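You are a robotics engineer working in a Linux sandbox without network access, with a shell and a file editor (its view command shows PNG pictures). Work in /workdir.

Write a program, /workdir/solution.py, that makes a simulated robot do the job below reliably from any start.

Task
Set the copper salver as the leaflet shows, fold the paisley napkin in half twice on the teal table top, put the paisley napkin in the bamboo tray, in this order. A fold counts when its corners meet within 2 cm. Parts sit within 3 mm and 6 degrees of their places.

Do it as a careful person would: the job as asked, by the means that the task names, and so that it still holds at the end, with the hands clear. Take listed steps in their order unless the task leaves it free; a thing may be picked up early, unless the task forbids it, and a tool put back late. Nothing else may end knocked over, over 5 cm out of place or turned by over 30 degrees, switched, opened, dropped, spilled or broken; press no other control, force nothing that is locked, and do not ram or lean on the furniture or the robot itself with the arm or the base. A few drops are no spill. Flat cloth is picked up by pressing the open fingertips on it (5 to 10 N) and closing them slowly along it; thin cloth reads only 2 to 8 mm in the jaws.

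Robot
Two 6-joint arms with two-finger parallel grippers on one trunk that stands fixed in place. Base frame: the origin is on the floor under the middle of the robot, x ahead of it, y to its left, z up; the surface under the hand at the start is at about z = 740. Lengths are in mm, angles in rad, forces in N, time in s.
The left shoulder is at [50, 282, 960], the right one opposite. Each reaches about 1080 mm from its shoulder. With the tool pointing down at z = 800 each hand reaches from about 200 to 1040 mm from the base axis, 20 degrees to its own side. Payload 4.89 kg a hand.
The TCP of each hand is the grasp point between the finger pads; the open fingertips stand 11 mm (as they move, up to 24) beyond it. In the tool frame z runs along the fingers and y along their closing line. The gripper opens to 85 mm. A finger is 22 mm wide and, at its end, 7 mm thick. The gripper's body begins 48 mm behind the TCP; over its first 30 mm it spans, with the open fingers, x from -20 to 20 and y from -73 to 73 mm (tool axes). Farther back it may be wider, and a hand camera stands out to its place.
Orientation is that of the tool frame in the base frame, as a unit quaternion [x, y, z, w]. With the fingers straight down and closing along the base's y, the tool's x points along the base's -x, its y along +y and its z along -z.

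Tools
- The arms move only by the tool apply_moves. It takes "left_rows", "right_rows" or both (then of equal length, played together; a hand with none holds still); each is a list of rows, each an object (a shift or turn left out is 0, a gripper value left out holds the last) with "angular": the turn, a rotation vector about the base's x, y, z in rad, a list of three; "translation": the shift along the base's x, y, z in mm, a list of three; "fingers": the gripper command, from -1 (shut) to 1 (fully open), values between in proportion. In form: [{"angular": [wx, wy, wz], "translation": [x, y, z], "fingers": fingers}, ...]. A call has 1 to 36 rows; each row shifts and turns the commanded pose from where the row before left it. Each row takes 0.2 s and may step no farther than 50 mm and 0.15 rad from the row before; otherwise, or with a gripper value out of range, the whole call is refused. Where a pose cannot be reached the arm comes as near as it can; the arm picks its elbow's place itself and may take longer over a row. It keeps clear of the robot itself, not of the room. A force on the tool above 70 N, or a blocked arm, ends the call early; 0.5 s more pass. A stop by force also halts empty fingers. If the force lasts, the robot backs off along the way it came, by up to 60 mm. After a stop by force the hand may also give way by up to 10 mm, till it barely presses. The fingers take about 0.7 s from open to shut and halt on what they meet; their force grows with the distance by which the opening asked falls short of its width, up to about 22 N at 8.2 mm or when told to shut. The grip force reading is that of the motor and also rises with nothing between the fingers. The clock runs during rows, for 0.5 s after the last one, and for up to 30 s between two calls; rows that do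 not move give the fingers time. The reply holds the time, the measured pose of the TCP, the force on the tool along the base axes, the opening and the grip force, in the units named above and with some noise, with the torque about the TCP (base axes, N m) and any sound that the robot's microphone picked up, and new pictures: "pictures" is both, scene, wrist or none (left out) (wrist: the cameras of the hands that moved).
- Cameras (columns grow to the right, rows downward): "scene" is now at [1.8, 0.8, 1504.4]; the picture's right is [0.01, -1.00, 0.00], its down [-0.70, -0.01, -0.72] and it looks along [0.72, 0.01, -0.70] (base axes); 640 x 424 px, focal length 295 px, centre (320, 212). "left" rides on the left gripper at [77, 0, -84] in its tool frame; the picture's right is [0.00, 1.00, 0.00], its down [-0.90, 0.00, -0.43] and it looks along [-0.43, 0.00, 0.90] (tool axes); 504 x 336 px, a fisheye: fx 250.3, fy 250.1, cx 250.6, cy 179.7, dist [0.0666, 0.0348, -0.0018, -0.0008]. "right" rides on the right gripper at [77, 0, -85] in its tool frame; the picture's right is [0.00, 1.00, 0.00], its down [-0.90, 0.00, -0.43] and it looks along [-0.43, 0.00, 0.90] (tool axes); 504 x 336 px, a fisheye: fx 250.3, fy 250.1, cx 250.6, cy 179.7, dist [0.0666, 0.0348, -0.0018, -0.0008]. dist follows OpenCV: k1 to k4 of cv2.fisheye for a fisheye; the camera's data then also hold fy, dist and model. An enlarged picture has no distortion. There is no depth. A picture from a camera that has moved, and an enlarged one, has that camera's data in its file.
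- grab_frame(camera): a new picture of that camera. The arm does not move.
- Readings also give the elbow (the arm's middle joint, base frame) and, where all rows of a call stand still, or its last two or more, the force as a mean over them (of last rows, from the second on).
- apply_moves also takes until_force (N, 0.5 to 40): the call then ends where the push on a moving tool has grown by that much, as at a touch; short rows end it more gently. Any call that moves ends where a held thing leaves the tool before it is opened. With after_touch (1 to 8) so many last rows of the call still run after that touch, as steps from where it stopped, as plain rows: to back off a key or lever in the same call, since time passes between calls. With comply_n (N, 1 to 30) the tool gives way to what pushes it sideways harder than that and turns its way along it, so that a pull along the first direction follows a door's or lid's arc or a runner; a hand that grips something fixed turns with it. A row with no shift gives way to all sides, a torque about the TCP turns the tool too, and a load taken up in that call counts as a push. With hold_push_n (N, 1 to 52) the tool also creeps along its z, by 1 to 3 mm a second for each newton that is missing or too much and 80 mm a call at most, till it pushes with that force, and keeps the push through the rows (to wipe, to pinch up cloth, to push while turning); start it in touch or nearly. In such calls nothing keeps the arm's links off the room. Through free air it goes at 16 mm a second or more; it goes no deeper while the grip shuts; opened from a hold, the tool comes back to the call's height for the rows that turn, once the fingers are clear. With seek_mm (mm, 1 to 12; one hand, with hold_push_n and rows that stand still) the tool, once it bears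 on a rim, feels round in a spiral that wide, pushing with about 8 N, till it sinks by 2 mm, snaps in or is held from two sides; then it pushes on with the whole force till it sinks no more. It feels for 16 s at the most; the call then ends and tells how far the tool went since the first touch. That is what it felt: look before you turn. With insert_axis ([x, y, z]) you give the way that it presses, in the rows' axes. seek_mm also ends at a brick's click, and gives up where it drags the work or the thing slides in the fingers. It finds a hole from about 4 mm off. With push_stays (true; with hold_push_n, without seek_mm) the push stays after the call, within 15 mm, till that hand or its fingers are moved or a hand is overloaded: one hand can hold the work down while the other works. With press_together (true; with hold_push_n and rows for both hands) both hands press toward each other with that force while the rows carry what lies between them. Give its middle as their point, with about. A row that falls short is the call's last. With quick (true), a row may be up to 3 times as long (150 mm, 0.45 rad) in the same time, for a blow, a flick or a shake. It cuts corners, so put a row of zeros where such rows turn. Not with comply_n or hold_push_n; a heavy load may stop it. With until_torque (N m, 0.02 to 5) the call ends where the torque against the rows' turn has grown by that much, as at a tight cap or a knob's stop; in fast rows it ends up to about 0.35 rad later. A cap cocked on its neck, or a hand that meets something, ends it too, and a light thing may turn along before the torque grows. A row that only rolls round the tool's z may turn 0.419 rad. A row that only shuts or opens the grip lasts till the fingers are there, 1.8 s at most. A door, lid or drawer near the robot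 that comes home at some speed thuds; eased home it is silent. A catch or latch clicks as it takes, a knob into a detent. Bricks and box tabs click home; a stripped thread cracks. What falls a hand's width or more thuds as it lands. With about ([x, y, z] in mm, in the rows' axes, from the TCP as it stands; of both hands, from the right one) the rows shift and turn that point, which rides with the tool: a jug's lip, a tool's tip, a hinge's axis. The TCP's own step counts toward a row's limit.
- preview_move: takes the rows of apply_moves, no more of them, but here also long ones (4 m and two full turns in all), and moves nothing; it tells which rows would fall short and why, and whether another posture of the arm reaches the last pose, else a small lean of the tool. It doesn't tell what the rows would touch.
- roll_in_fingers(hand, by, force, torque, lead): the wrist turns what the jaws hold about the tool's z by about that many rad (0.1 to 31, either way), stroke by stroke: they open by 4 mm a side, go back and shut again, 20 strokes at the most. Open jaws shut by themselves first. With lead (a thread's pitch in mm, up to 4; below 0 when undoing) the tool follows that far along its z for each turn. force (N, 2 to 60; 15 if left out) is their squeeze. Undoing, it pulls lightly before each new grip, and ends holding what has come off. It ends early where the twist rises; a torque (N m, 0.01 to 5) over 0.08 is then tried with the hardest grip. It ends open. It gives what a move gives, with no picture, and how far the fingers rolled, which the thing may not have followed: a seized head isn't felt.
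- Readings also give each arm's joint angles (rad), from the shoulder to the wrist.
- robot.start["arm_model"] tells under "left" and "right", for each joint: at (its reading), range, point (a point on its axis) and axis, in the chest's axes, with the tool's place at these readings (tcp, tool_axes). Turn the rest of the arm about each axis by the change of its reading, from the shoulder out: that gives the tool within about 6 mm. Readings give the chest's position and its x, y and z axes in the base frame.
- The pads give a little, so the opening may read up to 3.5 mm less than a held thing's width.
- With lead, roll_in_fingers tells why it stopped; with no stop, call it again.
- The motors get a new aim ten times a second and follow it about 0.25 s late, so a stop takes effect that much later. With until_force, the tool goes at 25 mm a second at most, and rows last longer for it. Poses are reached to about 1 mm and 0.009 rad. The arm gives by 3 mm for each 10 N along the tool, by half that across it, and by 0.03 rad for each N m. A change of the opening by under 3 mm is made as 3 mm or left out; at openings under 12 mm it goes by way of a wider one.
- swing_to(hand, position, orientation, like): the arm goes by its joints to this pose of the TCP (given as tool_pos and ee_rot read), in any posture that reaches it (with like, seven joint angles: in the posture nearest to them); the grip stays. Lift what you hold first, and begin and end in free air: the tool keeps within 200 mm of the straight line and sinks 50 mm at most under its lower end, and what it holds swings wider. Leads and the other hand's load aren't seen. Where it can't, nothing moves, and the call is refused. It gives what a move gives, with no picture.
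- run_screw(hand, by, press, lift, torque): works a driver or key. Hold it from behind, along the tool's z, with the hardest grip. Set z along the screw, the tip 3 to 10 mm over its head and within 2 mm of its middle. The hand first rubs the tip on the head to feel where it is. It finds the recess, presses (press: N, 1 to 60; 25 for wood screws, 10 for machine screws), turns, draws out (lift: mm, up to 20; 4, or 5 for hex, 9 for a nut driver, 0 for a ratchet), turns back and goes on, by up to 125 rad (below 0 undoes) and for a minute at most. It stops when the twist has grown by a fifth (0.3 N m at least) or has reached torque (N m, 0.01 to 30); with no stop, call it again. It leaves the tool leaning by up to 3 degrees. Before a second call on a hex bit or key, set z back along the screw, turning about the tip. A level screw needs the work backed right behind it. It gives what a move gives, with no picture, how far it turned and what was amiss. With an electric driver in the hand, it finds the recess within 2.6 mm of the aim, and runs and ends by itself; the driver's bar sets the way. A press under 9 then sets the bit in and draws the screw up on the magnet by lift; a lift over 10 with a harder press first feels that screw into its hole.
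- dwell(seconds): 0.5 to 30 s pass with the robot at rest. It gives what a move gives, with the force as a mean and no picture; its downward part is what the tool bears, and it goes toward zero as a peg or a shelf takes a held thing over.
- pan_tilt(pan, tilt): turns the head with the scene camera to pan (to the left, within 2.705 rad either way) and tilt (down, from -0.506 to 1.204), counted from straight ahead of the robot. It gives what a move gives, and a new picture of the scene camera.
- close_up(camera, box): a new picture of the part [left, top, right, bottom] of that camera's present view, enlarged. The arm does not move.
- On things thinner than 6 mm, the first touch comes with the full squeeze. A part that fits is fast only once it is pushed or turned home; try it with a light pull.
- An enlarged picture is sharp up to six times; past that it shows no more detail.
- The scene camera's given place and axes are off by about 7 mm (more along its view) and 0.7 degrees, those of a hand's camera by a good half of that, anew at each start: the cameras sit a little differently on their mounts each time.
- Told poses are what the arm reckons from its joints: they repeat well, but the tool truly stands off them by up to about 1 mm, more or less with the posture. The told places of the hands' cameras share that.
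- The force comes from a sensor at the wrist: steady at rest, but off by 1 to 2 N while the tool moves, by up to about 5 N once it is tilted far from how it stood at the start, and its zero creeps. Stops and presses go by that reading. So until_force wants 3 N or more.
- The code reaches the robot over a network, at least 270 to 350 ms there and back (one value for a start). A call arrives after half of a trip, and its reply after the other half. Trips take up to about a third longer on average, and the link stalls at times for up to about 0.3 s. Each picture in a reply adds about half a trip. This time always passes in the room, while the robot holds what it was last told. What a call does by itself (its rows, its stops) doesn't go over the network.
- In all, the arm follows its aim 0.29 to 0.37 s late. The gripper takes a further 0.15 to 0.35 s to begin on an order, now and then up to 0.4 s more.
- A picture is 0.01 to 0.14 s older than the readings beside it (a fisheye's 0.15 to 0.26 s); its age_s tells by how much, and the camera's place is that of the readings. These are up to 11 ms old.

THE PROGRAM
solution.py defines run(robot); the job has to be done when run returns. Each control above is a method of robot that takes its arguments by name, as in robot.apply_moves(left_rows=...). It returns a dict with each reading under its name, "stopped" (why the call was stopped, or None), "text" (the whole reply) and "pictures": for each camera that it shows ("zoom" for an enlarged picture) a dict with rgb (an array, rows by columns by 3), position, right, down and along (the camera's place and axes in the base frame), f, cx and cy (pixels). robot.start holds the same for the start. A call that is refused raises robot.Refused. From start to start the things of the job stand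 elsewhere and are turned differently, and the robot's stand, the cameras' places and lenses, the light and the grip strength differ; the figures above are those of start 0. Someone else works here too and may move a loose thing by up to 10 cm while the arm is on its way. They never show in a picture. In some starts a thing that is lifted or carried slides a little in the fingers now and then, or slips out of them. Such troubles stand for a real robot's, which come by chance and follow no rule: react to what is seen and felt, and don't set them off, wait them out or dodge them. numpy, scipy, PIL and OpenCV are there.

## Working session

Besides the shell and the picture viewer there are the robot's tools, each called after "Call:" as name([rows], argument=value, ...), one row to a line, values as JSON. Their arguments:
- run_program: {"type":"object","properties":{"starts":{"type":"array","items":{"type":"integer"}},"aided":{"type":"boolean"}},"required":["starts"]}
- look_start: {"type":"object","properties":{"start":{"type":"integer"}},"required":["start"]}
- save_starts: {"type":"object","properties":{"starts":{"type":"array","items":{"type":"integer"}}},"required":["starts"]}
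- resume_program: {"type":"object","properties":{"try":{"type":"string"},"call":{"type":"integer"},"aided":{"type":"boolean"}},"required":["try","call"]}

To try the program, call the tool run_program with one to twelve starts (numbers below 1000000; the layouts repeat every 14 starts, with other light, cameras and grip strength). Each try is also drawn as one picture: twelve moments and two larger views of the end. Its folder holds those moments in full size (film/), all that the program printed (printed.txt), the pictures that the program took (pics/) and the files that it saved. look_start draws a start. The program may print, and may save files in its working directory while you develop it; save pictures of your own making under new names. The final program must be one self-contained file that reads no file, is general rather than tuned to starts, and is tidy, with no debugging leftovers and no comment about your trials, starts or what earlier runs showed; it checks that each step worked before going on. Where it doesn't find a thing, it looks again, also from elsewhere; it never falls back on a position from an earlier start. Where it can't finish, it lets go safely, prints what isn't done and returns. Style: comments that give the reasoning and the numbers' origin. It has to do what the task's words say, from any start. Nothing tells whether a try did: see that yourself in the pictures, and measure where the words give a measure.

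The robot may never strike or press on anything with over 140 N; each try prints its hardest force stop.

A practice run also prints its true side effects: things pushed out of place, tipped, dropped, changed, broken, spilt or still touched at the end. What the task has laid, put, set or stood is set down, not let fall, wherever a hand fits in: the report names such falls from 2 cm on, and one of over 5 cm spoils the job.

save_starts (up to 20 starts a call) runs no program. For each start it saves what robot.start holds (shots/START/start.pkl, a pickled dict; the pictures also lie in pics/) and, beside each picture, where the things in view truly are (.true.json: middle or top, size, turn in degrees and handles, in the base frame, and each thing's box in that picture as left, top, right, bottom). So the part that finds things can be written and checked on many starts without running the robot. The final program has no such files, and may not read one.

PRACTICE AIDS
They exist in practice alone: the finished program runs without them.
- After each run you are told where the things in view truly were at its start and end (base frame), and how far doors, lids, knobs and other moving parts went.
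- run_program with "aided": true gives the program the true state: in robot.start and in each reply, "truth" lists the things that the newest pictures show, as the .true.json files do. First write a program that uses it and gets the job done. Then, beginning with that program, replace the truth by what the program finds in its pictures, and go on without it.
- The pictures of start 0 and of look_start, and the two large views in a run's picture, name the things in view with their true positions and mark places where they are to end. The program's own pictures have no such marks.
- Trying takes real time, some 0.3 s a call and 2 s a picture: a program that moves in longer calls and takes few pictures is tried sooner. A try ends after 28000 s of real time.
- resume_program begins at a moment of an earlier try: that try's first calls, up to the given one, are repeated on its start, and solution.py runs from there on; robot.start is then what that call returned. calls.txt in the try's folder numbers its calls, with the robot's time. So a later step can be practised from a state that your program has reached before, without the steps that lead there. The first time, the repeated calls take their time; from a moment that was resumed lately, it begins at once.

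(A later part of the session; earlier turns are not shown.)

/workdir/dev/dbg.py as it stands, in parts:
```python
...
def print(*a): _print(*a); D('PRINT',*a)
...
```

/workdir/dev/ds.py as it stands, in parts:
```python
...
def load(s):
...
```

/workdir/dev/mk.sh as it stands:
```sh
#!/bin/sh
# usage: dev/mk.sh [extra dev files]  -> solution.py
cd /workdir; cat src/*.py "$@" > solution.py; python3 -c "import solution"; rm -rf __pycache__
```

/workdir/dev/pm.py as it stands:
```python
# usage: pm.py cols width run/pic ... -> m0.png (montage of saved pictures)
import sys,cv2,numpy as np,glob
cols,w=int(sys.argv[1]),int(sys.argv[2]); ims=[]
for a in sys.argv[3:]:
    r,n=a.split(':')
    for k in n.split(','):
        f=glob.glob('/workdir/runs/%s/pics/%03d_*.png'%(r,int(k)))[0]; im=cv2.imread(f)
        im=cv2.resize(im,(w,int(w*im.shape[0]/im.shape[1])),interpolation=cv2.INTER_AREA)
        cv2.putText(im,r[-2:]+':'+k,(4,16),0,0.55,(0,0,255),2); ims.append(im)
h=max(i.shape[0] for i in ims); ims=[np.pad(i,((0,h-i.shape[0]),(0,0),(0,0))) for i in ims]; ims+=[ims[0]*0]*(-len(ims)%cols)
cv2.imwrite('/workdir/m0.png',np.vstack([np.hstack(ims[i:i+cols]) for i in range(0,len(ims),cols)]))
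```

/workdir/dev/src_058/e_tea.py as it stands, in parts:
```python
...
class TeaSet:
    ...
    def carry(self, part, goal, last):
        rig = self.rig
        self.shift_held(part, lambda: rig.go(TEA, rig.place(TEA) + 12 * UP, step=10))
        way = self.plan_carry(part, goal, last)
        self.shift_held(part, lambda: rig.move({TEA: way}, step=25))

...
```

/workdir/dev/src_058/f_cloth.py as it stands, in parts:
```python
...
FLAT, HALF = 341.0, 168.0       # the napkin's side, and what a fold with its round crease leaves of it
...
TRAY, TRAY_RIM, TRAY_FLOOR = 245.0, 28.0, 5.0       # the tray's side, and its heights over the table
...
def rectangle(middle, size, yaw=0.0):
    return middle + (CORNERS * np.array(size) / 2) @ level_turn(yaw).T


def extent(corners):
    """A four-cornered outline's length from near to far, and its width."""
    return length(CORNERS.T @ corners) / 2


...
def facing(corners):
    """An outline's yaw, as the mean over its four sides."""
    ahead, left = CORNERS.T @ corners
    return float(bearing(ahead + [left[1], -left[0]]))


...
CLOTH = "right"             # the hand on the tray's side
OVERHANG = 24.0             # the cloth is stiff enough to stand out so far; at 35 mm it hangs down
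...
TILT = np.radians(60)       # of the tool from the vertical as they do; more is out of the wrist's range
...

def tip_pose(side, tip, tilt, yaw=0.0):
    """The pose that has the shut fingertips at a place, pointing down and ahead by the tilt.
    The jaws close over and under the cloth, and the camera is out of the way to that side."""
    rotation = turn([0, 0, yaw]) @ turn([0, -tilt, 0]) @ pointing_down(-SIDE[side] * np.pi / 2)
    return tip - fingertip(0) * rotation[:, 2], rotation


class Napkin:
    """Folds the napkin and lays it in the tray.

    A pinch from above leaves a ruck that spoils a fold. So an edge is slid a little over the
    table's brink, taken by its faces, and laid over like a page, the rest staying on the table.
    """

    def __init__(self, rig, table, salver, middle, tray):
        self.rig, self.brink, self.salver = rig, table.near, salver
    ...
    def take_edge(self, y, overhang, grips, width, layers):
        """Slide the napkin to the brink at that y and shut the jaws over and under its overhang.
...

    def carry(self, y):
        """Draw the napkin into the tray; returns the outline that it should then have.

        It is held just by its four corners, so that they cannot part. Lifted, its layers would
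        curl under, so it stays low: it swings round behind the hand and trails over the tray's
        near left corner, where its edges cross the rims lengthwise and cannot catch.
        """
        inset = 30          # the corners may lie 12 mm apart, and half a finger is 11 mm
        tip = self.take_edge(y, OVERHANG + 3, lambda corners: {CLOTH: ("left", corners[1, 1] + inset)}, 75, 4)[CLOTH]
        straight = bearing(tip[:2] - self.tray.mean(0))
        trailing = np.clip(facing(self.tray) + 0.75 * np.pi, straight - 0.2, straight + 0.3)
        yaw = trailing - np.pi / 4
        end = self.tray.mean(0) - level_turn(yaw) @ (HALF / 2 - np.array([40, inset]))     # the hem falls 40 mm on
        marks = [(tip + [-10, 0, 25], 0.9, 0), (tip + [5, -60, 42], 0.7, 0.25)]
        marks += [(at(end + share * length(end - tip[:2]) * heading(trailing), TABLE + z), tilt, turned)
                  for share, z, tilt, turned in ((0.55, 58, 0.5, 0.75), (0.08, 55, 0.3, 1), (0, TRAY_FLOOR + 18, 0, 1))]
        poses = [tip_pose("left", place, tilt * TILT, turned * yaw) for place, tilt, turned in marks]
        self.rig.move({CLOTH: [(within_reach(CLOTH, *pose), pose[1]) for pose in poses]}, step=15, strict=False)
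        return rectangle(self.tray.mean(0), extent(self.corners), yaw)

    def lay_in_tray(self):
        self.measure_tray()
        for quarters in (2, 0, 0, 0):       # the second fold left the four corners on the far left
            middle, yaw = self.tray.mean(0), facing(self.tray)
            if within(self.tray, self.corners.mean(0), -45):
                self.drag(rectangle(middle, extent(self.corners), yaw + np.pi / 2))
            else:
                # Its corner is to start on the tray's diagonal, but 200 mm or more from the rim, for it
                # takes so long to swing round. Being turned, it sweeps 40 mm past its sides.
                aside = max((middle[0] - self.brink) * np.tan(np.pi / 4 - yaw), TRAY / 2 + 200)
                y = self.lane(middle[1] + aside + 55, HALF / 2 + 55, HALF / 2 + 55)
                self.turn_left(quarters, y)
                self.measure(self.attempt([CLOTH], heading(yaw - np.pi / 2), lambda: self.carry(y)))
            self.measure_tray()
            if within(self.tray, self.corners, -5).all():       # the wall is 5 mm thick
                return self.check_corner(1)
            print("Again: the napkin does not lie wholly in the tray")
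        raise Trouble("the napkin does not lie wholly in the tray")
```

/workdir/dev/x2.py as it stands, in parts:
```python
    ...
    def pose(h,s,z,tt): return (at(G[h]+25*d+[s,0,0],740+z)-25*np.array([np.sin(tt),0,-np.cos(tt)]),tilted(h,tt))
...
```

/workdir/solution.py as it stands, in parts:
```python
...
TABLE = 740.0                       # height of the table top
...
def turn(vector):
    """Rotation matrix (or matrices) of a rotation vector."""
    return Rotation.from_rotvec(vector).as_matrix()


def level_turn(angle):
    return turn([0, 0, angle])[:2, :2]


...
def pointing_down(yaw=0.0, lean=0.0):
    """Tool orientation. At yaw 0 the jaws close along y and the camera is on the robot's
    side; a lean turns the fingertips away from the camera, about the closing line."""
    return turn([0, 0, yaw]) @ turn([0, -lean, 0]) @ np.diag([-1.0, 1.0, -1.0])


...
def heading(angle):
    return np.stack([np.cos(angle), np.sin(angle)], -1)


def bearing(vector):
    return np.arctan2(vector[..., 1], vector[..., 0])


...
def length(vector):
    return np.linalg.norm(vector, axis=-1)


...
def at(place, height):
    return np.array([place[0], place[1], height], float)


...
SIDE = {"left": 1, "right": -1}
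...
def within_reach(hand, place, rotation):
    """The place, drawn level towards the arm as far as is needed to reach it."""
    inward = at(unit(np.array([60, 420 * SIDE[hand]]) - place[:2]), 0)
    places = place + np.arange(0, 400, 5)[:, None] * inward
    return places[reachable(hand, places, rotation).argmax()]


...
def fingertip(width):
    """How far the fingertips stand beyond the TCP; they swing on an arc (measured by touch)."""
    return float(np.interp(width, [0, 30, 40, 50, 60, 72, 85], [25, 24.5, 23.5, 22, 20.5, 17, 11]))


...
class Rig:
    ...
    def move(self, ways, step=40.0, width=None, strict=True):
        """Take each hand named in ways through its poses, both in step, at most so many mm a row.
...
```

```bash
cd /workdir && python3 - <<'E'
import re
p='src/f_cloth.py'; s=open(p).read()
old=s[s.index('def tip_pose('):s.index('class Napkin:')]
new='''def tip_pose(side, tip, tilt, yaw=0.0, lean=0.0):
    """The pose that has the shut fingertips at a place, pointing down, ahead by the tilt and right by
    the lean. The jaws close over and under the cloth, and the camera is out of the way to that side."""
    rotation = turn([0, 0, yaw]) @ turn([-lean, 0, 0]) @ turn([0, -tilt, 0]) @ pointing_down(-SIDE[side] * np.pi / 2)
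    return tip - fingertip(0) * rotation[:, 2], rotation


'''
s=s.replace(old,new)
old=s[s.index('    def carry(self, y):'):s.index('    def lay_in_tray(self):')]
new='''    def carry(self, y):
        """Draw the napkin into the tray; returns the outline that it should then have.

        It is held just by its four corners, so that they cannot part. Lifted, its layers would
        curl under, so it stays low: it swings round behind the hand and trails over the tray's
        near left corner, where its edges cross the rims lengthwise and cannot catch.
        """
        inset = 30          # the corners may lie 12 mm apart, and half a finger is 11 mm
        tip = self.take_edge(y, OVERHANG + 3, lambda corners: {CLOTH: ("left", corners[1, 1] + inset)}, 75, 4)[CLOTH]
        straight = bearing(tip[:2] - self.tray.mean(0))
        trailing = np.clip(facing(self.tray) + 0.75 * np.pi, straight - 0.2, straight + 0.3)
        yaw = trailing - np.pi / 4
        end = self.tray.mean(0) - level_turn(yaw) @ (HALF / 2 - np.array([32, inset]))     # the hem falls 32 mm on
        # Bent upright, the clamped layers would shear by 9 mm; with half of the tilt kept it is 3 mm,
        # and the gripper still clears the rim by 2 cm. Leaning 10 degrees, it reaches the furthest trays.
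        marks = [(tip + [-10, 0, 25], 0.9, 0), (tip + [5, -60, 42], 0.75, 0.25)]
        for share, height, tilt, turned in ((0.55, 58, 0.6, 0.75), (0.08, 55, 0.55, 1), (0, TRAY_FLOOR + 18, 0.5, 1)):
            marks.append((at(end + share * length(end - tip[:2]) * heading(trailing), TABLE + height), tilt, turned))
        poses = [tip_pose("left", place, tilt * TILT, turned * yaw, turned * np.radians(10))
                 for place, tilt, turned in marks]
        self.rig.move({CLOTH: [(within_reach(CLOTH, *pose), pose[1]) for pose in poses]}, step=15, strict=False)
        return rectangle(self.tray.mean(0), extent(self.corners), yaw)

'''
s=s.replace(old,new); open(p,'w').write(s)
E
dev/mk.sh; awk 'length>120' solution.py; cat src/e_tea.py
```

```text
# ---------------------------------------------------------------- the tea set: handling it

TEA = "left"                # the hand on the salver's side


def posts(parts):
    """Parts as upright cylinders to keep clear of: rows of x, y, radius and top."""
    rows = [(0, 0, 0, 0)]
    for part in parts:
        kind, slant = part.kind, np.sin(part.tilt)
        if kind is LID:
            rows += [(*part.place[:2], 29, part.place[2] + 4 + 29 * slant),
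                     (*(part.place + 20 * part.axis)[:2], 9, part.place[2] + 22)]
        else:
            rows += [(*end[:2], kind.radius, part.place[2] + kind.radius * slant) for end in (part.place, part.foot)]
        if kind is HOLDER and part.handle is None:
            rows.append((*part.place[:2], HANDLE, part.place[2]))
        elif kind is HOLDER:
            end = part.place + (HANDLE - 9) * part.handle
            rows.append((*end[:2], 9, end[2] + 2))
    return np.array(rows, float)


def gaps(points, obstacles):
    """For every point and post: the level gap between them, and how far the post's top is higher."""
    return (length(points[..., None, :2] - obstacles[:, :2]) - obstacles[:, 2],
            obstacles[:, 3] - points[..., None, 2])


class TeaSet:
    """Sets the salver, one part at a time; each is looked at before, in and after the grip."""

    def __init__(self, rig, table, salver):
        self.rig, self.table, self.salver = rig, table, salver
        self.loose = []                 # parts as last seen
        self.seated = []                # the steps that are done
        self.seats = RINGS.copy()       # where the part in each ring stands, in the salver's frame
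        self.leaflet = salver.middle[0] + 110       # its foot is 115 mm or more behind the salver's middle

    # -- where things are

    def pending(self):
        return [step for step in STEPS if step not in self.seated]

    def missing(self, kind):
        return sum(part.kind is kind for part in self.loose) < sum(one is kind for one, _ in self.pending())

    def in_place(self, kind, ring):
        """The Part as it would stand in this ring, or on the part that is in it."""
        offset = (RINGS if kind in (POT, HOLDER) else self.seats)[ring]
        place = at(self.salver.spot(offset), TABLE + kind.seat + kind.rim)
        handle = at(heading(self.salver.yaw + HANDLE_TURN), 0) if kind is HOLDER else None
        return Part(kind, place, UP, handle)

    def others(self, part):
        return [one for one in self.loose if one is not part] + [self.in_place(*one) for one in self.seated]

    def watch_from(self, camera, height, yaw=0.0):
        """Bring the hand camera over a place, as near to looking straight down as reach allows."""
        for lean, back in lattice([-0.3, -0.1, 0.1], [0]).tolist() + lattice([0.1], np.arange(25, 300, 25)).tolist():
            rotation = pointing_down(yaw, lean)
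            place = at(camera - [back, 0], TABLE + height) - rotation @ CAMERA
            if place[0] < self.leaflet - 60 and reachable(TEA, place, rotation):
                return self.rig.travel({TEA: (place, rotation)}, width=OPEN)
        raise Trouble("no place to look from is in reach")

    def seek_salver(self, view):
        """Score and Salver from a wide search in one view."""
        grid = level_grid(self.salver.middle - 240, self.salver.middle + 240, TABLE + 8, 4)
        _, middle, yaw = best_rectangle(is_copper(view.sample(grid)), grid, 2 * SALVER_HALF)
        return fit_salver([view], Salver(middle, yaw), 18)

    def measure_salver(self):
        """From straight above, where all four edges show alike."""
        for offset in ((-20, 0), (-20, 0), (-90, 0), (-20, 0)):
            self.watch_from(self.salver.middle + offset, 265)
            view = self.rig.look(TEA)
            score, salver = max(fit_salver([view], self.salver, 6), self.seek_salver(view), key=lambda one: one[0])
            moved = length(salver.middle - self.salver.middle)
            if score > 0.25:
                self.salver = salver
            if score > 0.45 and moved < 25:
                return view
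        raise Trouble("the salver was not found")

    def salver_has_moved(self):
        """With a part in the jaws half of the edge is hidden: too little to measure it by, but
        enough to notice that someone has put the salver elsewhere."""
        view = self.rig.look(TEA)
        score, _ = fit_salver([view], self.salver, 6)
        wide_score, wide = self.seek_salver(view) if score < 0.25 else (0, None)
        return wide_score > max(score + 0.1, 0.3) and length(wide.middle - self.salver.middle) > 20

    def survey(self, doubtful):
        """Find the salver and all loose parts, from further places while some are missing.
        From this height a part that leans on the salver's edge, and so is a few mm higher, passes
        for one that stands; those that touch it, or are of a doubtful kind, are therefore examined."""
        views = [self.measure_salver()]
        middle = self.salver.middle
        low = np.array([self.table.near - 90, middle[1] - 300])
        high = np.array([middle[0] + 150, self.table.left + 60])
        for offsets in ([(-80, 190), (-170, 130), (-150, -40)], [(-230, -90), (-240, 190), (-30, 230), (-30, 20)]):
            for offset in offsets:
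                self.watch_from(middle + offset, 330)
                views.append(self.rig.look(TEA))
            self.loose = []
            found = [(score, kind, place, view) for kind in KINDS if self.missing(kind)
                     for score, place, view in round_things(views, kind, low, high)]
            for score, kind, place, view in sorted(found, key=lambda one: -one[0]):
                if score > 0.28 and self.missing(kind) and self.is_free(place):
                    part = Part(kind, place, UP, find_handle(view, place, UP) if kind is HOLDER else None)
                    if kind is doubtful or self.salver.distance(place[:2]) < kind.radius:
                        part = self.examine(kind, place + 5 * UP)
                    if part and self.is_free(part.place):
                        self.loose.append(part)
            if not any(map(self.missing, KINDS)):
                return
        for kind in KINDS:
            strays = self.strays(kind, views, low, high)
            while self.missing(kind) and (part := next(strays, None)):
                self.loose.append(part)

    def strays(self, kind, views, low, high):
        """Parts of a kind that do not stand on the table, as after a slip: they may sit on the
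        part that they belong on, lean on something, or, the tall glasses, lie on their side."""
        taken = {ring for _, ring in self.seated}
        for ring in [ring for one, ring in self.pending() if one is kind and ring in taken]:
            yield from filter(None, [self.examine(kind, self.in_place(kind, ring).place)])
        for _, place, yaw in rims_on_edge(views, low, high)[:3] if kind is GLASS else []:
            close = self.views_round(place, 95)
            score, part = max((fit_fallen(close, place, yaw + way) for way in (0, np.pi)), key=lambda one: one[0])
            if score > 0.27:        # the flanks are faint: about 0.4 for a glass, under 0.2 for anything else
                yield part
        tried = []
        for _, place, _ in sorted((one for view in views for one in round_things([view], kind, low, high, 1.5)),
                                  key=lambda one: -one[0]):
            if len(tried) < 4 and self.is_free(place) and all(length(place - other) > 25 for other in tried):
                tried.append(place)
                part = self.examine(kind, place)
                if part and self.is_free(part.place):
                    yield part

    def is_free(self, place):
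        """Two rims cannot be nearer than 50 mm, unless one part sits on the other."""
        return all(length((place - part.place)[:2]) > 44 for part in self.others(None))

    def views_round(self, place, radius):
        """Close views of a ball, from above and from two sides."""
        views = []
        for offset in ((-15, 0), (-50, 60), (-50, -60)):
            self.watch_from(place[:2] + offset, max(225, place[2] - TABLE + 170))
            views.append(self.rig.look_closely(TEA, place, radius))
        return views

    def examine(self, kind, guess):
        """The full pose of a part near a guess; None if it is not there."""
        return identify(kind, self.views_round(guess, 75), guess)

    # -- planning

    def clearance(self, places, rotations, width, obstacles):
        """The least gap between the gripper and its surroundings in each pose; -99 out of reach."""
        points = places[..., None, :] + gripper_points(width) @ np.swapaxes(rotations, -1, -2)
        level, under = gaps(points, obstacles)
        room = np.maximum(level, -under).min((-1, -2))
        floor = TABLE + 12 * (self.salver.distance(points[..., :2]) < 3)
        room = np.minimum(room, 5 * (points[..., 2] - floor).min(-1))
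        room = np.minimum(room, (self.leaflet + 0.25 * (points[..., 2] - TABLE) - points[..., 0]).min(-1))
        return np.where(reachable(TEA, places, rotations) & reachable(TEA, places + 75 * UP, rotations), room, -99)

    def plan_grip(self, part, goal):
        """The tool's orientations for taking a part and for setting it down at the goal.

        The wrist may lean about the closing line, which adds reach and keeps the pads upright.
        Room round the fingers counts most; then little turning and little lean.
        """
        kind, obstacles = part.kind, posts(self.others(part))
        yaws = np.linspace(-np.pi, np.pi, 72, endpoint=False)
        tipped = leaning(part.axis)
        take, put = part.foot + kind.grip * part.axis, goal.foot + kind.grip * UP
        best = (-np.inf, None, None)
        for lean in (0.0, 0.15, 0.3, 0.45, 0.6):
            first = np.array([pointing_down(yaw, lean) for yaw in yaws])
            second, pairs = first, lattice(range(72), range(72))
            cost = 1.0 * abs(wrapped(yaws[pairs[:, 1]] - self.salver.yaw))
            if kind is HOLDER:      # the handle settles the turn, and must stay clear of the fingers
                handle = bearing(tipped.T @ part.handle)
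                second, pairs = turn([0, 0, bearing(goal.handle) - handle]) @ first, np.tile(np.arange(72), (2, 1)).T
                askew = np.arcsin(abs(np.sin(yaws - handle)))
                cost = np.where(askew < 0.75, 8 * askew, 200)
            first = tipped @ first
            taking = self.clearance(take, first, kind.width + 16, obstacles)[pairs[:, 0]]
            putting = self.clearance(put, second, kind.width + 14, obstacles)[pairs[:, 1]]
            swing = abs(roll_of(TEA, take, first)[pairs[:, 0]] - roll_of(TEA, put, second)[pairs[:, 1]])
            worth = np.minimum(taking, 14) + np.minimum(putting, 8) - 1.5 * swing - 12 * lean - cost
            worth += 5 * np.minimum(np.minimum(taking, putting), 0)
            i, j = pairs[worth.argmax()]
            best = max(best, (worth.max(), first[i], second[j]), key=lambda one: one[0])
        if best[0] < -60:
            raise Trouble(f"there is no room or no reach to handle the {kind.name}")
        return best[1:]

    def plan_carry(self, part, goal, last):
        """Poses that carry the held part to over its goal, with the tool ending in orientation last.

        A part may slide down in the fingers by as much as they overlap it, so it is carried
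        that much higher than whatever lies on the way. A fall does less harm from low down, so of
        several curves over the table the lowest and shortest is taken.
        """
        rig, kind = self.rig, part.kind
        start, first = rig.place(TEA), rig.rotation(TEA)
        overlap = kind.top - kind.grip + fingertip(kind.width)
        rim = np.array([at(spot, 0) for spot in kind.radius * heading(np.arange(12) * np.pi / 6)] + [np.zeros(3)])
        body = part.foot - overlap * part.axis + rim @ leaning(part.axis).T
        if kind is HOLDER:
            body = np.vstack([body, part.foot + (17 - overlap) * part.axis + HANDLE * part.handle])
        shape = np.vstack([gripper_points(kind.width), (body - start) @ first])
        end = goal.foot - last @ first.T @ (part.foot - start)
        ends = rig.legs(TEA, [(end, last)])
        share = np.linspace(0, 1, 3 + int(max(length(end - start) / 15, length(ends[1, 3:] - ends[0, 3:]) / 0.12)))
        turns = np.array([turn(one[3:6]) @ pointing_down(one[6]) for one in np.linspace(*ends, len(share))])
        obstacles, share = posts(self.others(part)), share[:, None]
        best = (np.inf, None)
        for bend in lattice(steps(240, 60), steps(240, 60)) * min(1.0, length((end - start)[:2]) / 150):
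            track = start[:2] + share * (end - start)[:2] + 2 * share * (1 - share) * bend
            points = np.c_[track, np.zeros(len(track))][:, None] + shape @ np.swapaxes(turns, 1, 2)
            level, under = gaps(points, obstacles)
            height = np.maximum(np.where(level < 9, under, 0).max((1, 2)), TABLE + 12 - points[..., 2].min(1)) + 3
            height = ndimage.maximum_filter1d(height, 3)
            places = np.c_[track, height]
            brink = np.maximum(self.table.near + 60 - track[:, 0], track[:, 1] - self.table.left + 60)
            stray = np.maximum(self.salver.middle[1] - 150 - track[:, 1], points[..., 0].max(1) - self.leaflet)
            cost = height - TABLE - kind.grip + 3 * np.maximum(np.maximum(brink, stray), 0)
            cost = (cost + 1000 * ~reachable(TEA, places, turns)).mean() * (50 + length(np.diff(track, axis=0)).sum())
            best = min(best, (cost, places), key=lambda one: one[0])
        return list(zip(best[1], turns))

    # -- doing

    def recheck(self, part, span):
        """Measure a part afresh from where the hand is; Trouble if it is not within span mm."""
        view = self.rig.look_closely(TEA, part.place, 56)
        score, seen = fit_standing(part.kind, [view], part.place, span, part.axis)
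        # Close by, the fingers and their mirror image spoil the colours; a clear rim is proof enough.
        if score < (CHECK if looks_like(part.kind, view, seen.place, seen.axis) else 0.5):
            raise Trouble(f"the {part.kind.name} is no longer where it was seen")
        part.place = seen.place
        return view

    def take(self, part, goal):
        """Grip a part; returns the orientation in which the tool is to set it down."""
        rig, kind = self.rig, part.kind
        if kind is HOLDER:
            self.watch_from(part.place[:2] - [40, 0], 225)
            view = self.recheck(part, 8)
            handle = find_handle(view, part.place, part.axis)
            part.handle = handle if handle is not None else part.handle
            if part.handle is None:
                raise Trouble("the handle of a glass holder was not seen")
        first, last = self.plan_grip(part, goal)
        rise = kind.top - kind.grip + 36        # the fingertips stop 12 mm or more over the part
        rig.travel({TEA: (at(part.place, CLEAR), first)}, width=kind.width + 16)
        self.recheck(part, 8)
        rig.go(TEA, part.foot + (kind.grip + rise) * part.axis, first, step=20)
        view = self.recheck(part, 5)
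        if kind is HOLDER and find_handle(view, part.place, part.axis, part.handle) is None:
            raise Trouble("the glass holder has been turned")
        rig.go(TEA, part.foot + (kind.grip + rise) * part.axis, first)
        row = {"translation": (-part.axis * rise / 10).tolist()}
        if rig.play({TEA: [row] * 10}, until_force=5):
            raise Trouble(f"the fingers met something on their way round the {kind.name}")
        self.recheck(part, 4)
        rig.jaws([TEA], 0)
        if abs(rig.width(TEA) - kind.width) > 5:
            raise Trouble(f"the jaws closed to {rig.width(TEA):.0f} mm, which is not the {kind.name}")
        jaws = rig.rotation(TEA)[:, 1]          # they have pushed the part to their middle
        part.place = part.place - jaws * (jaws @ (part.foot + kind.grip * part.axis - rig.place(TEA)))
        return last

    def shift_held(self, part, action):
        """Do a move with a part in the jaws, keeping track of where the part is."""
        rig = self.rig
        before, old = rig.place(TEA), rig.rotation(TEA)
        try:
            result = action()
        finally:
            change = rig.rotation(TEA) @ old.T
            part.place, part.axis = rig.place(TEA) + change @ (part.place - before), change @ part.axis
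            part.handle = None if part.handle is None else change @ part.handle
            if "left the tool" in (rig.now["stopped"] or "") or rig.width(TEA) < 0.6 * part.kind.width:
                raise Lost(f"the {part.kind.name} slipped out of the fingers")
        return result

    def measure_held(self, part):
        """Where the part really is in the jaws; if the picture is unclear, the reckoning stands."""
        view = self.rig.look_closely(TEA, part.place - 6 * UP, 50)
        score, seen = fit_held(view, part, self.rig.rotation(TEA)[:, 1])
        if score < (0.25 if part.kind is LID else CHECK):
            return
        slid = length(seen.place - part.place) > 4
        part.place, part.axis = seen.place, seen.axis
        handle = find_handle(view, part.place, part.axis, part.handle) if part.kind is HOLDER else None
        # Closing jaws turn a holder by up to 4 degrees, and this view is no better than that.
        if handle is not None and (slid or handle @ part.handle > np.cos(np.radians(7))):
            part.handle = handle if slid else unit(handle + part.handle)

    def align(self, part, goal, nudge):
        """Move the held part, at its present height, upright and straight over the goal."""
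        change = leaning(part.axis).T if part.tilt > 0.035 else np.eye(3)
        if part.kind is HOLDER:
            change = turn([0, 0, wrapped(bearing(goal.handle) - bearing(change @ part.handle))]) @ change
        foot = part.foot if part.tilt > 0.035 else part.place - part.kind.rim * UP
        place = at(goal.foot[:2] + nudge, foot[2]) + change @ (self.rig.place(TEA) - foot)
        self.shift_held(part, lambda: self.rig.go(TEA, place, change @ self.rig.rotation(TEA), step=10))

    def carry(self, part, goal, last):
        rig = self.rig
        self.shift_held(part, lambda: rig.go(TEA, rig.place(TEA) + 12 * UP, step=10))
        way = self.plan_carry(part, goal, last)
        self.shift_held(part, lambda: rig.move({TEA: way}, step=25))

    def lower(self, part, goal, nudge=(0, 0)):
        """Lower the held part till it bears; says whether that is at the height of the goal.
        If not, it is lifted again."""
        rig = self.rig
        for _ in range(2):
            self.measure_held(part)
            large = length((part.foot - goal.foot)[:2]) > 6 or part.tilt > 0.06
            self.align(part, goal, nudge)
            if not large:
                break
        # The deepest seat, a holder, takes a glass by 30 mm; the rings and the pot take 7 mm.
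        entry = goal.foot[2] + (30 if part.kind is GLASS else 7)
        if part.foot[2] > entry + 5:
            self.shift_held(part, lambda: rig.sink(TEA, part.foot[2] - entry - 4, 4, 4))
        if not rig.now["stopped"]:
            self.shift_held(part, lambda: rig.sink(TEA, part.foot[2] - goal.foot[2] + 5, 1.2, 4))
        if part.foot[2] > goal.foot[2] + 3:
            self.measure_held(part)         # it may only have slid in the fingers
        if part.foot[2] < goal.foot[2] + 3:
            return True
        self.shift_held(part, lambda: rig.go(TEA, rig.place(TEA) + max(5, entry + 6 - part.foot[2]) * UP, step=6))
        return False

    def put(self, part, goal, last):
        """Carry the held part to its place and seat it; failing that, take it back."""
        origin, first = copy.copy(part), self.rig.rotation(TEA)
        self.carry(part, goal, last)
        # Every seat has 1.5 to 2 mm of play. If the foot stays up on its edge, feel round it.
        for nudge in [np.zeros(2)] * 2 + list(2.2 * heading(np.radians([0, 180, 60, 240, 120, 300]))):
            if self.salver_has_moved():
                break
            if self.lower(part, goal, nudge):
                return
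        if origin.tilt < 0.06 and self.salver.distance(origin.place[:2]) > 40:
            self.carry(part, origin, first)
            self.lower(part, origin)
        raise Trouble(f"the {part.kind.name} does not go into its seat")

    def let_go(self, kind):
        """Set down whatever is held, open only a little among the other parts, and rise."""
        rig = self.rig
        if rig.now[TEA + "_grip_force"] > 8 and rig.width(TEA) > 8 and not rig.now["stopped"]:
            rig.sink(TEA, rig.place(TEA)[2] - TABLE - 26, 2, 4)
        if rig.width(TEA) > 8:
            rig.jaws([TEA], max(rig.width(TEA), kind.width + 14))
        rig.go(TEA, at(rig.place(TEA), max(CLEAR, rig.place(TEA)[2] + 35)), step=15, strict=False)

    def stand_up(self, glass):
        """Stand a fallen glass on a free spot of the table, to be taken from there as usual.

        It is gripped round its straight body, 44 mm wide, where its weight has no lever. The tool
        leans over from the rim's side, so that a quarter turn leaves it leaning the other way.
        """
        rig, obstacles = self.rig, posts(self.others(glass))
        spots = level_grid((self.table.near + 70, self.salver.middle[1] - 90),
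                           (self.salver.middle[0] - 140, self.table.left - 70), TABLE + GLASS.rim, 15).reshape(-1, 3)
        room = np.minimum(gaps(spots, obstacles)[0].min(-1), 80)
        goal = Part(GLASS, spots[(room - 0.1 * length(spots - glass.foot)).argmax()], UP)
        changes = turn(steps(3, 0.1)[:, None] * UP) @ leaning(glass.axis).T
        plans = []
        for lean, camera in lattice([0.75, 0.6, 0.45], [0, np.pi]):
            first = turn(bearing(glass.axis) * UP) @ turn([0, lean, 0]) @ pointing_down(camera)
            hold = 38 * glass.axis - 10 * first[:, 2]       # 10 mm back keeps the palm off the rim
            take, put, last = glass.foot + hold, goal.foot + changes @ hold, changes @ first
            room = np.minimum(self.clearance(take, first, 70, obstacles), self.clearance(put, last, 70, obstacles))
            outward = (last[:, :2, 2] * heading(arm_plane(TEA, put, last)[0])).sum(-1)     # spares the wrist's range
            worth = np.minimum(room, 12) + 4 * lean + outward - abs(roll_of(TEA, take, first) - roll_of(TEA, put, last))
            plans.append((worth.max(), take, first, last[worth.argmax()]))
        worth, take, first, last = max(plans, key=lambda one: one[0])
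        if worth < -8:
            raise Trouble("there is no room or no reach to stand the fallen glass up")
        try:
            rig.travel({TEA: (take + 50 * UP, first)}, width=70)
            if rig.sink(TEA, 50, 4, 5):
                raise Trouble("the fingers met something on their way round the fallen glass")
            rig.jaws([TEA], 0)
            if abs(rig.width(TEA) - 44) > 6:
                raise Trouble(f"the jaws closed to {rig.width(TEA):.0f} mm, which is not the fallen glass")
            self.carry(glass, goal, last)
        finally:
            self.let_go(GLASS)

    def inspect(self, kind, ring):
        """With the hand empty: (is the part well in its place, the Part as seen or None)."""
        self.measure_salver()
        goal = self.in_place(kind, ring)
        view = self.rig.look_closely(TEA, goal.place, 56)
        score, part = fit_standing(kind, [view], goal.place, 6)
        if kind is HOLDER:
            part.handle = find_handle(view, part.place, UP)
        if score < CHECK + 0.07 or not is_seated(part, goal):
            part = self.examine(kind, goal.place)
        return part is not None and is_seated(part, goal), part

    def review(self):
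        """A mishap may have knocked what was in place; what is seen out of its seat is loose again."""
        topmost = {ring: kind for kind, ring in self.seated}
        for ring, kind in topmost.items():
            if all(length(part.place[:2] - self.salver.spot(RINGS[ring])) > 30 for part in self.loose):
                done, part = self.inspect(kind, ring)
                if part and not done:
                    self.seated.remove((kind, ring))
                    self.loose.append(part)

    def set_part(self, kind, ring):
        """Bring the nearest part of a kind to a ring, or onto the part that stands there.
        A fallen glass needs much room round it, so it waits till the other one is out of the way."""
        there = [part for part in self.loose if part.kind is kind]
        if not there:
            raise Trouble(f"no loose {kind.name} was found")
        part = min(there, key=lambda one: (one.fallen, length(one.place[:2] - self.salver.spot(RINGS[ring]))))
        if part.fallen:
            return self.stand_up(part)
        for last in (False, False, True):
            try:
                goal = self.in_place(kind, ring)
                self.put(part, goal, self.take(part, goal))
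            finally:
                self.let_go(kind)
            self.loose = [one for one in self.loose if one is not part]
            done, part = self.inspect(kind, ring)
            if done:
                break
            if last or part is None:
                raise Trouble(f"the {kind.name} does not sit as it should")
            print(f"Again: the {kind.name} does not sit as it should")
        if kind in (POT, HOLDER):       # it is within the ring's play of the middle, and the picture is good to 1 mm
            self.seats[ring] = ((part.place[:2] - self.salver.middle) @ level_turn(self.salver.yaw) + RINGS[ring]) / 2
        self.seated.append((kind, ring))

    def set_all(self):
        problem, tries = None, Counter()
        while self.pending():
            kind, ring = self.pending()[0]
            tries[kind, ring] += 1
            if tries[kind, ring] > 8:
                raise problem or Trouble("the salver's parts do not stay in place")
            try:
                self.survey(kind if problem else None)
                if problem:
                    self.review()
                problem = None
                self.set_part(*self.pending()[0])
            except Trouble as trouble:
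                problem = trouble
                print(f"Again: {problem}")


def is_seated(part, goal):
    """Inside the task's 3 mm and 6 degrees, with a margin for the measurement."""
    turned = 0.0
    if part.kind is HOLDER:
        turned = np.inf if part.handle is None else abs(wrapped(bearing(part.handle) - bearing(goal.handle)))
    return length((part.place - goal.place)[:2]) < 2.5 and abs(part.place - goal.place)[2] < 3.5 \
        and part.tilt < np.radians(4) and turned < np.radians(3.5)
```

```bash
cd /workdir && python3 - <<'E'
import glob,json,os
d='runs/058_start126'
P=sorted(glob.glob(d+'/pics/*.png'))
out=[]
for f in P:
    n=int(os.path.basename(f)[:3])
    if 90<n<330:
        j=json.load(open(f[:-3]+'json')); out.append('%d%s z%d'%(n,os.path.basename(f)[4],j['position'][2]))
print(' '.join(out))
E
```

```text
92l z1005 93z z1005 95l z1006 97l z1070 100l z1070 102l z1071 104z z965 107z z965 109z z900 112z z860 121l z1006 123l z1070 125l z1071 127l z1070 130z z966 132z z965 134z z965 137z z966 139z z965 141z z965 144l z1006 145z z1006 147z z965 149z z964 151z z902 155z z860 163l z1005 165l z1071 168l z1070 170l z1071 172z z966 174z z966 176z z965 179z z966 181z z965 183z z966 185l z1005 186z z1005 189z z966 191z z973 193z z921 196z z880 204l z1005 206l z1070 208l z1070 211l z1070 213z z967 215z z964 217z z965 220z z965 222z z966 224z z965 226l z1006 227z z1006 229z z965 232z z954 234z z901 237z z860 245l z1005 247l z1070 249l z1070 251l z1070 253z z965 255z z965 257z z965 260z z965 262z z966 264z z965 266l z1005 267z z1005 269z z965 272z z954 274z z897 277z z857 281l z902 282z z902 290l z1007 291z z1007 293l z1005 295l z1071 297l z1070 299l z1070 301z z966 304z z965 306z z900 309z z859 313l z902 314z z902 322l z1004 323z z1004 325l z1005 327l z1070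 329l z1070
```

```bash
cd /workdir && python3 dev/pm.py 4 390 058_start126:112,121,144,155,163,185,196,204,226,237,245,266; sed -n 95,112p runs/058_start126/calls.txt
```

```text
95 169.5 s apply_moves
96 171.6 s apply_moves
97 176.3 s apply_moves
98 176.6 s grab_frame
99 179.7 s apply_moves
100 180.1 s grab_frame
101 182.4 s apply_moves
102 182.7 s grab_frame
103 185.3 s apply_moves
104 185.6 s grab_frame
105 189.3 s apply_moves
106 189.7 s close_up
107 191.7 s apply_moves
108 192.1 s close_up
109 194.5 s apply_moves
110 194.8 s close_up
111 204.5 s apply_moves
112 204.8 s close_up
```

View /workdir/m0.png

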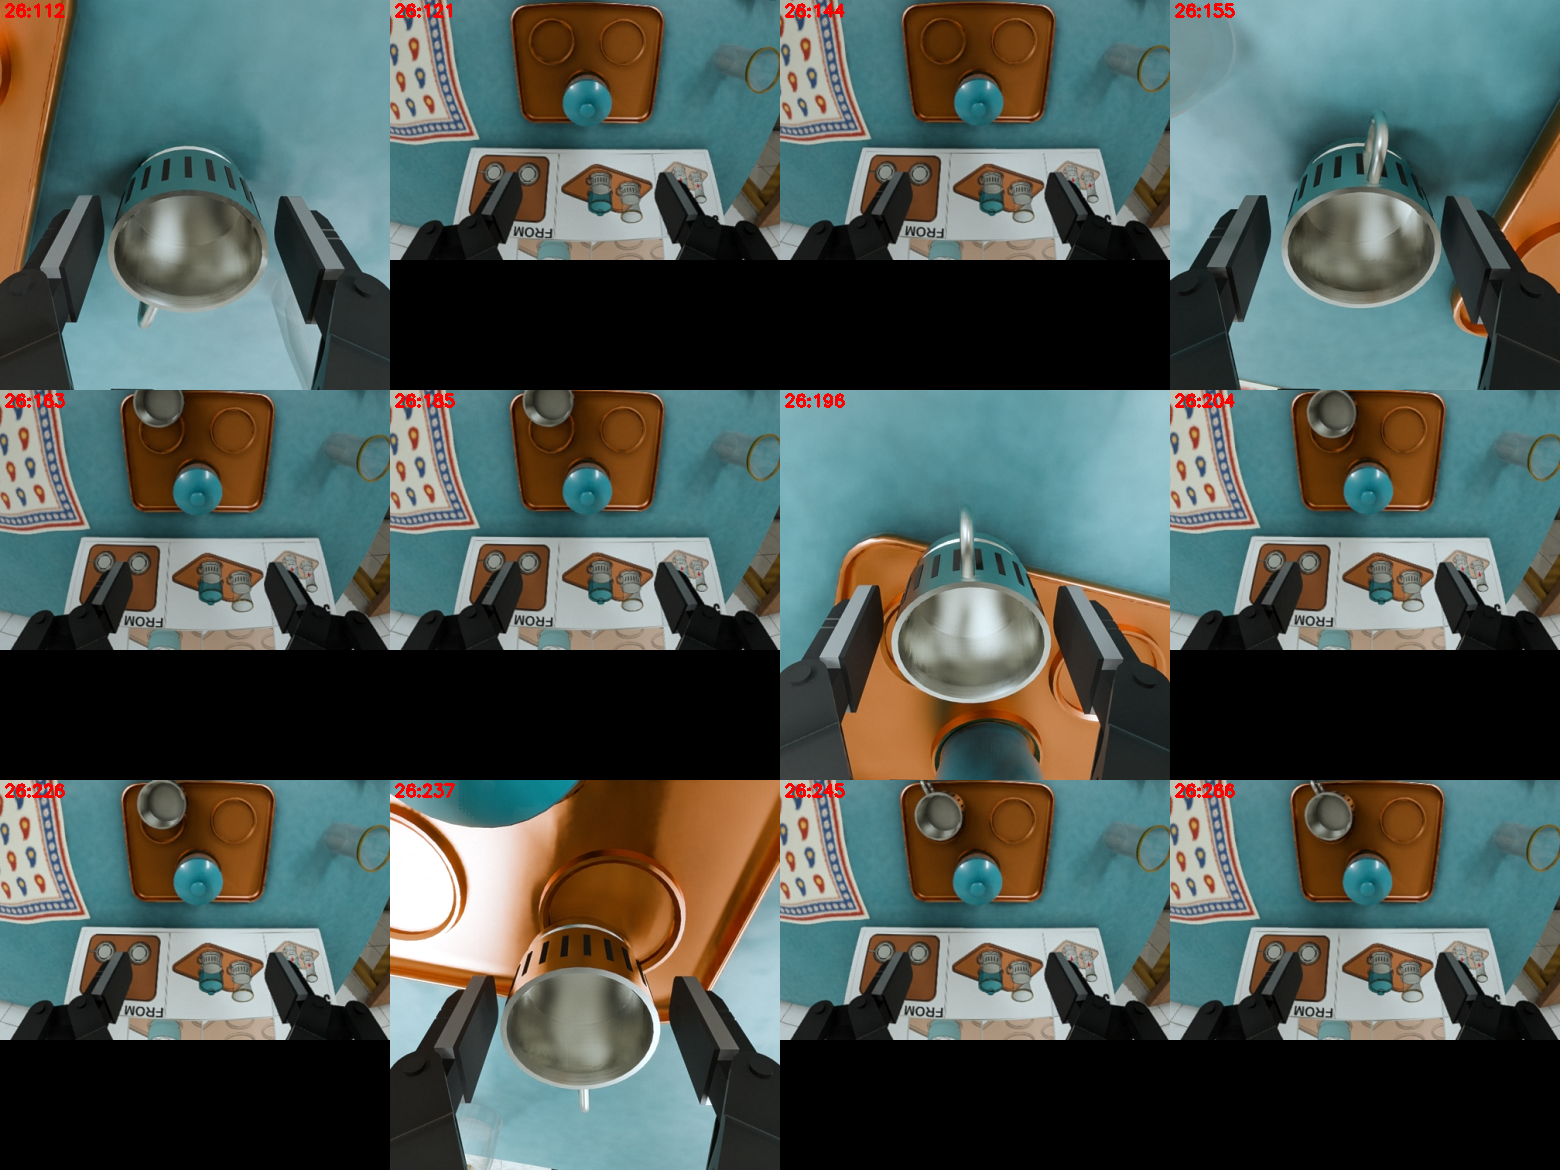

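```bash
cd /workdir && sed -n 78,99p runs/058_start126/calls.txt | paste -sd' '; echo; sed -n 112,135p runs/058_start126/calls.txt | paste -sd' '; echo;  sed -n 148,170p runs/058_start126/calls.txt | paste -sd' '; echo; grep -h "left the tool" runs/0{42,52,53}_*/dbg.txt | grep -v drag | cut -c1-200 | head -20; grep -c slipped runs/0{32,42,52,54,58}_*/printed.txt | grep -v ":0"
```

```text
78 139.3 s grab_frame 79 141.6 s apply_moves 80 141.9 s grab_frame 81 144.6 s apply_moves 82 144.9 s grab_frame 83 148.5 s apply_moves 84 148.8 s close_up 85 153.8 s apply_moves 86 154.1 s close_up 87 156.3 s apply_moves 88 156.6 s close_up 89 158.2 s apply_moves 90 161.1 s apply_moves 91 161.4 s close_up 92 163.9 s apply_moves 93 165.4 s apply_moves 94 167.0 s apply_moves 95 169.5 s apply_moves 96 171.6 s apply_moves 97 176.3 s apply_moves 98 176.6 s grab_frame 99 179.7 s apply_moves

112 204.8 s close_up 113 206.9 s apply_moves 114 207.3 s close_up 115 209.7 s apply_moves 116 210.0 s close_up 117 219.3 s apply_moves 118 219.6 s grab_frame 119 220.3 s close_up 120 223.0 s apply_moves 121 223.3 s close_up 122 227.6 s apply_moves 123 227.9 s close_up 124 230.0 s apply_moves 125 230.3 s close_up 126 231.9 s apply_moves 127 234.8 s apply_moves 128 235.1 s close_up 129 237.7 s apply_moves 130 239.1 s apply_moves 131 244.4 s apply_moves 132 247.1 s apply_moves 133 249.2 s apply_moves 134 252.5 s apply_moves 135 252.8 s grab_frame

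148 280.8 s apply_moves 149 281.1 s close_up 150 283.3 s apply_moves 151 283.6 s close_up 152 286.1 s apply_moves 153 286.4 s close_up 154 294.7 s apply_moves 155 295.1 s grab_frame 156 295.9 s close_up 157 298.2 s apply_moves 158 298.5 s close_up 159 301.2 s apply_moves 160 301.5 s close_up 161 303.5 s apply_moves 162 303.9 s close_up 163 305.4 s apply_moves 164 308.3 s apply_moves 165 308.6 s close_up 166 311.1 s apply_moves 167 312.7 s apply_moves 168 314.3 s apply_moves 169 317.0 s apply_moves 170 319.1 s apply_moves

64 STOP stopped in row 5 (left hand): the held thing left the tool; the commanded pose is now the  set_all/set_part/put/carry/shift_held/move/play
64 STOP stopped in row 14 (left hand): the held thing left the tool; the commanded pose is now the set_all/set_part/put/carry/shift_held/move/play
222 STOP stopped in row 6 (left hand): the held thing left the tool; the commanded pose is now the  set_all/set_part/put/carry/shift_held/move/play
69 STOP stopped in row 5 (left hand): the held thing left the tool; the commanded pose is now the  fuzz/ups/g/stand_up/carry/carry/shift_held/move/play
runs/032_start57/printed.txt:1
runs/032_start58/printed.txt:1
runs/042_start92/printed.txt:1
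runs/052_start111/printed.txt:1
runs/052_start113/printed.txt:1
runs/058_start126/printed.txt:4
```

```bash
cd /workdir && cat > solution.py <<'E'
def run(robot):
    s=robot.start
    print(s['stopped'], s['left_width'], s['left_grip_force'], s['left_tool_pos'])
    robot.grab_frame(camera='left')
    r=robot.dwell(seconds=1.0); print(r['left_width'], r['left_grip_force'])
    robot.grab_frame(camera='left')
E
```

```text
(no output)
```

Call:
resume_program(try="058_start126", call=131)

```text
start 126: the program ran to its end; ended at 247 s after 3 calls; force stops 0; side effects: none; picture: runs/060_start126/film.png
truly, at the start (base frame, mm): glass holder middle [730.0, 412.0, 760.0], turned 16.0 degrees; guest glass middle [853.0, 381.0, 780.0], turned 100.0 degrees; glass holder middle [740.0, 170.0, 760.0], turned 85.0 degrees; guest glass middle [657.0, 194.0, 780.0], turned -88.0 degrees; sugar pot middle [726.0, 67.0, 760.0], turned 111.0 degrees; sugar pot lid middle [628.0, 111.0, 755.0], turned 106.0 degrees; paisley napkin middle [830.0, -179.0, 740.0], its own corners [[651.0, -4.0, 741.0], [658.0, -347.0, 741.0], [1000.0, -347.0, 741.0], [993.0, -3.0, 741.0]], 100% lying open; teal table top top [963.0, -150.0, 740.0], turned -90.0 degrees; guest basket top [866.0, -507.0, 745.0], turned -89.0 degrees; copper salver middle [878.0, 180.0, 746.0], turned -90.0 degrees
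truly, at the end (base frame, mm): glass holder middle [730.0, 412.0, 760.0], turned 16.0 degrees; guest glass middle [853.0, 381.0, 780.0], turned 100.0 degrees; glass holder middle [803.0, 137.0, 772.0], turned -162.0 degrees; guest glass middle [657.0, 194.0, 780.0], turned -88.0 degrees; sugar pot middle [915.0, 180.0, 764.0], turned 121.0 degrees; sugar pot lid middle [916.0, 180.0, 792.0], turned 114.0 degrees; paisley napkin middle [830.0, -179.0, 740.0], its own corners [[651.0, -4.0, 741.0], [658.0, -347.0, 741.0], [1000.0, -347.0, 741.0], [993.0, -3.0, 741.0]], 100% lying open; teal table top top [963.0, -150.0, 740.0], turned -90.0 degrees; guest basket top [866.0, -507.0, 745.0], turned -89.0 degrees; copper salver middle [878.0, 180.0, 746.0], turned -90.0 degrees; tea leaflet middle [1106.0, 186.0, 873.0], turned -90.0 degrees
stopped in row 22 (left hand): the held thing left the tool; the commanded pose is now the measured one 15.2 2.1 [814.7, 140.2, 816.4]
0.0 30.1
```

```bash
cd /workdir && dev/mk.sh && awk 'length>120' solution.py | wc -l; rm -rf dev/src_061; cp -r src dev/src_061; cp solution.py dev/solution_061.py; md5sum solution.py
```

```text
0
bd9bf018b8e37c93ed8807048d55fe47  solution.py
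```

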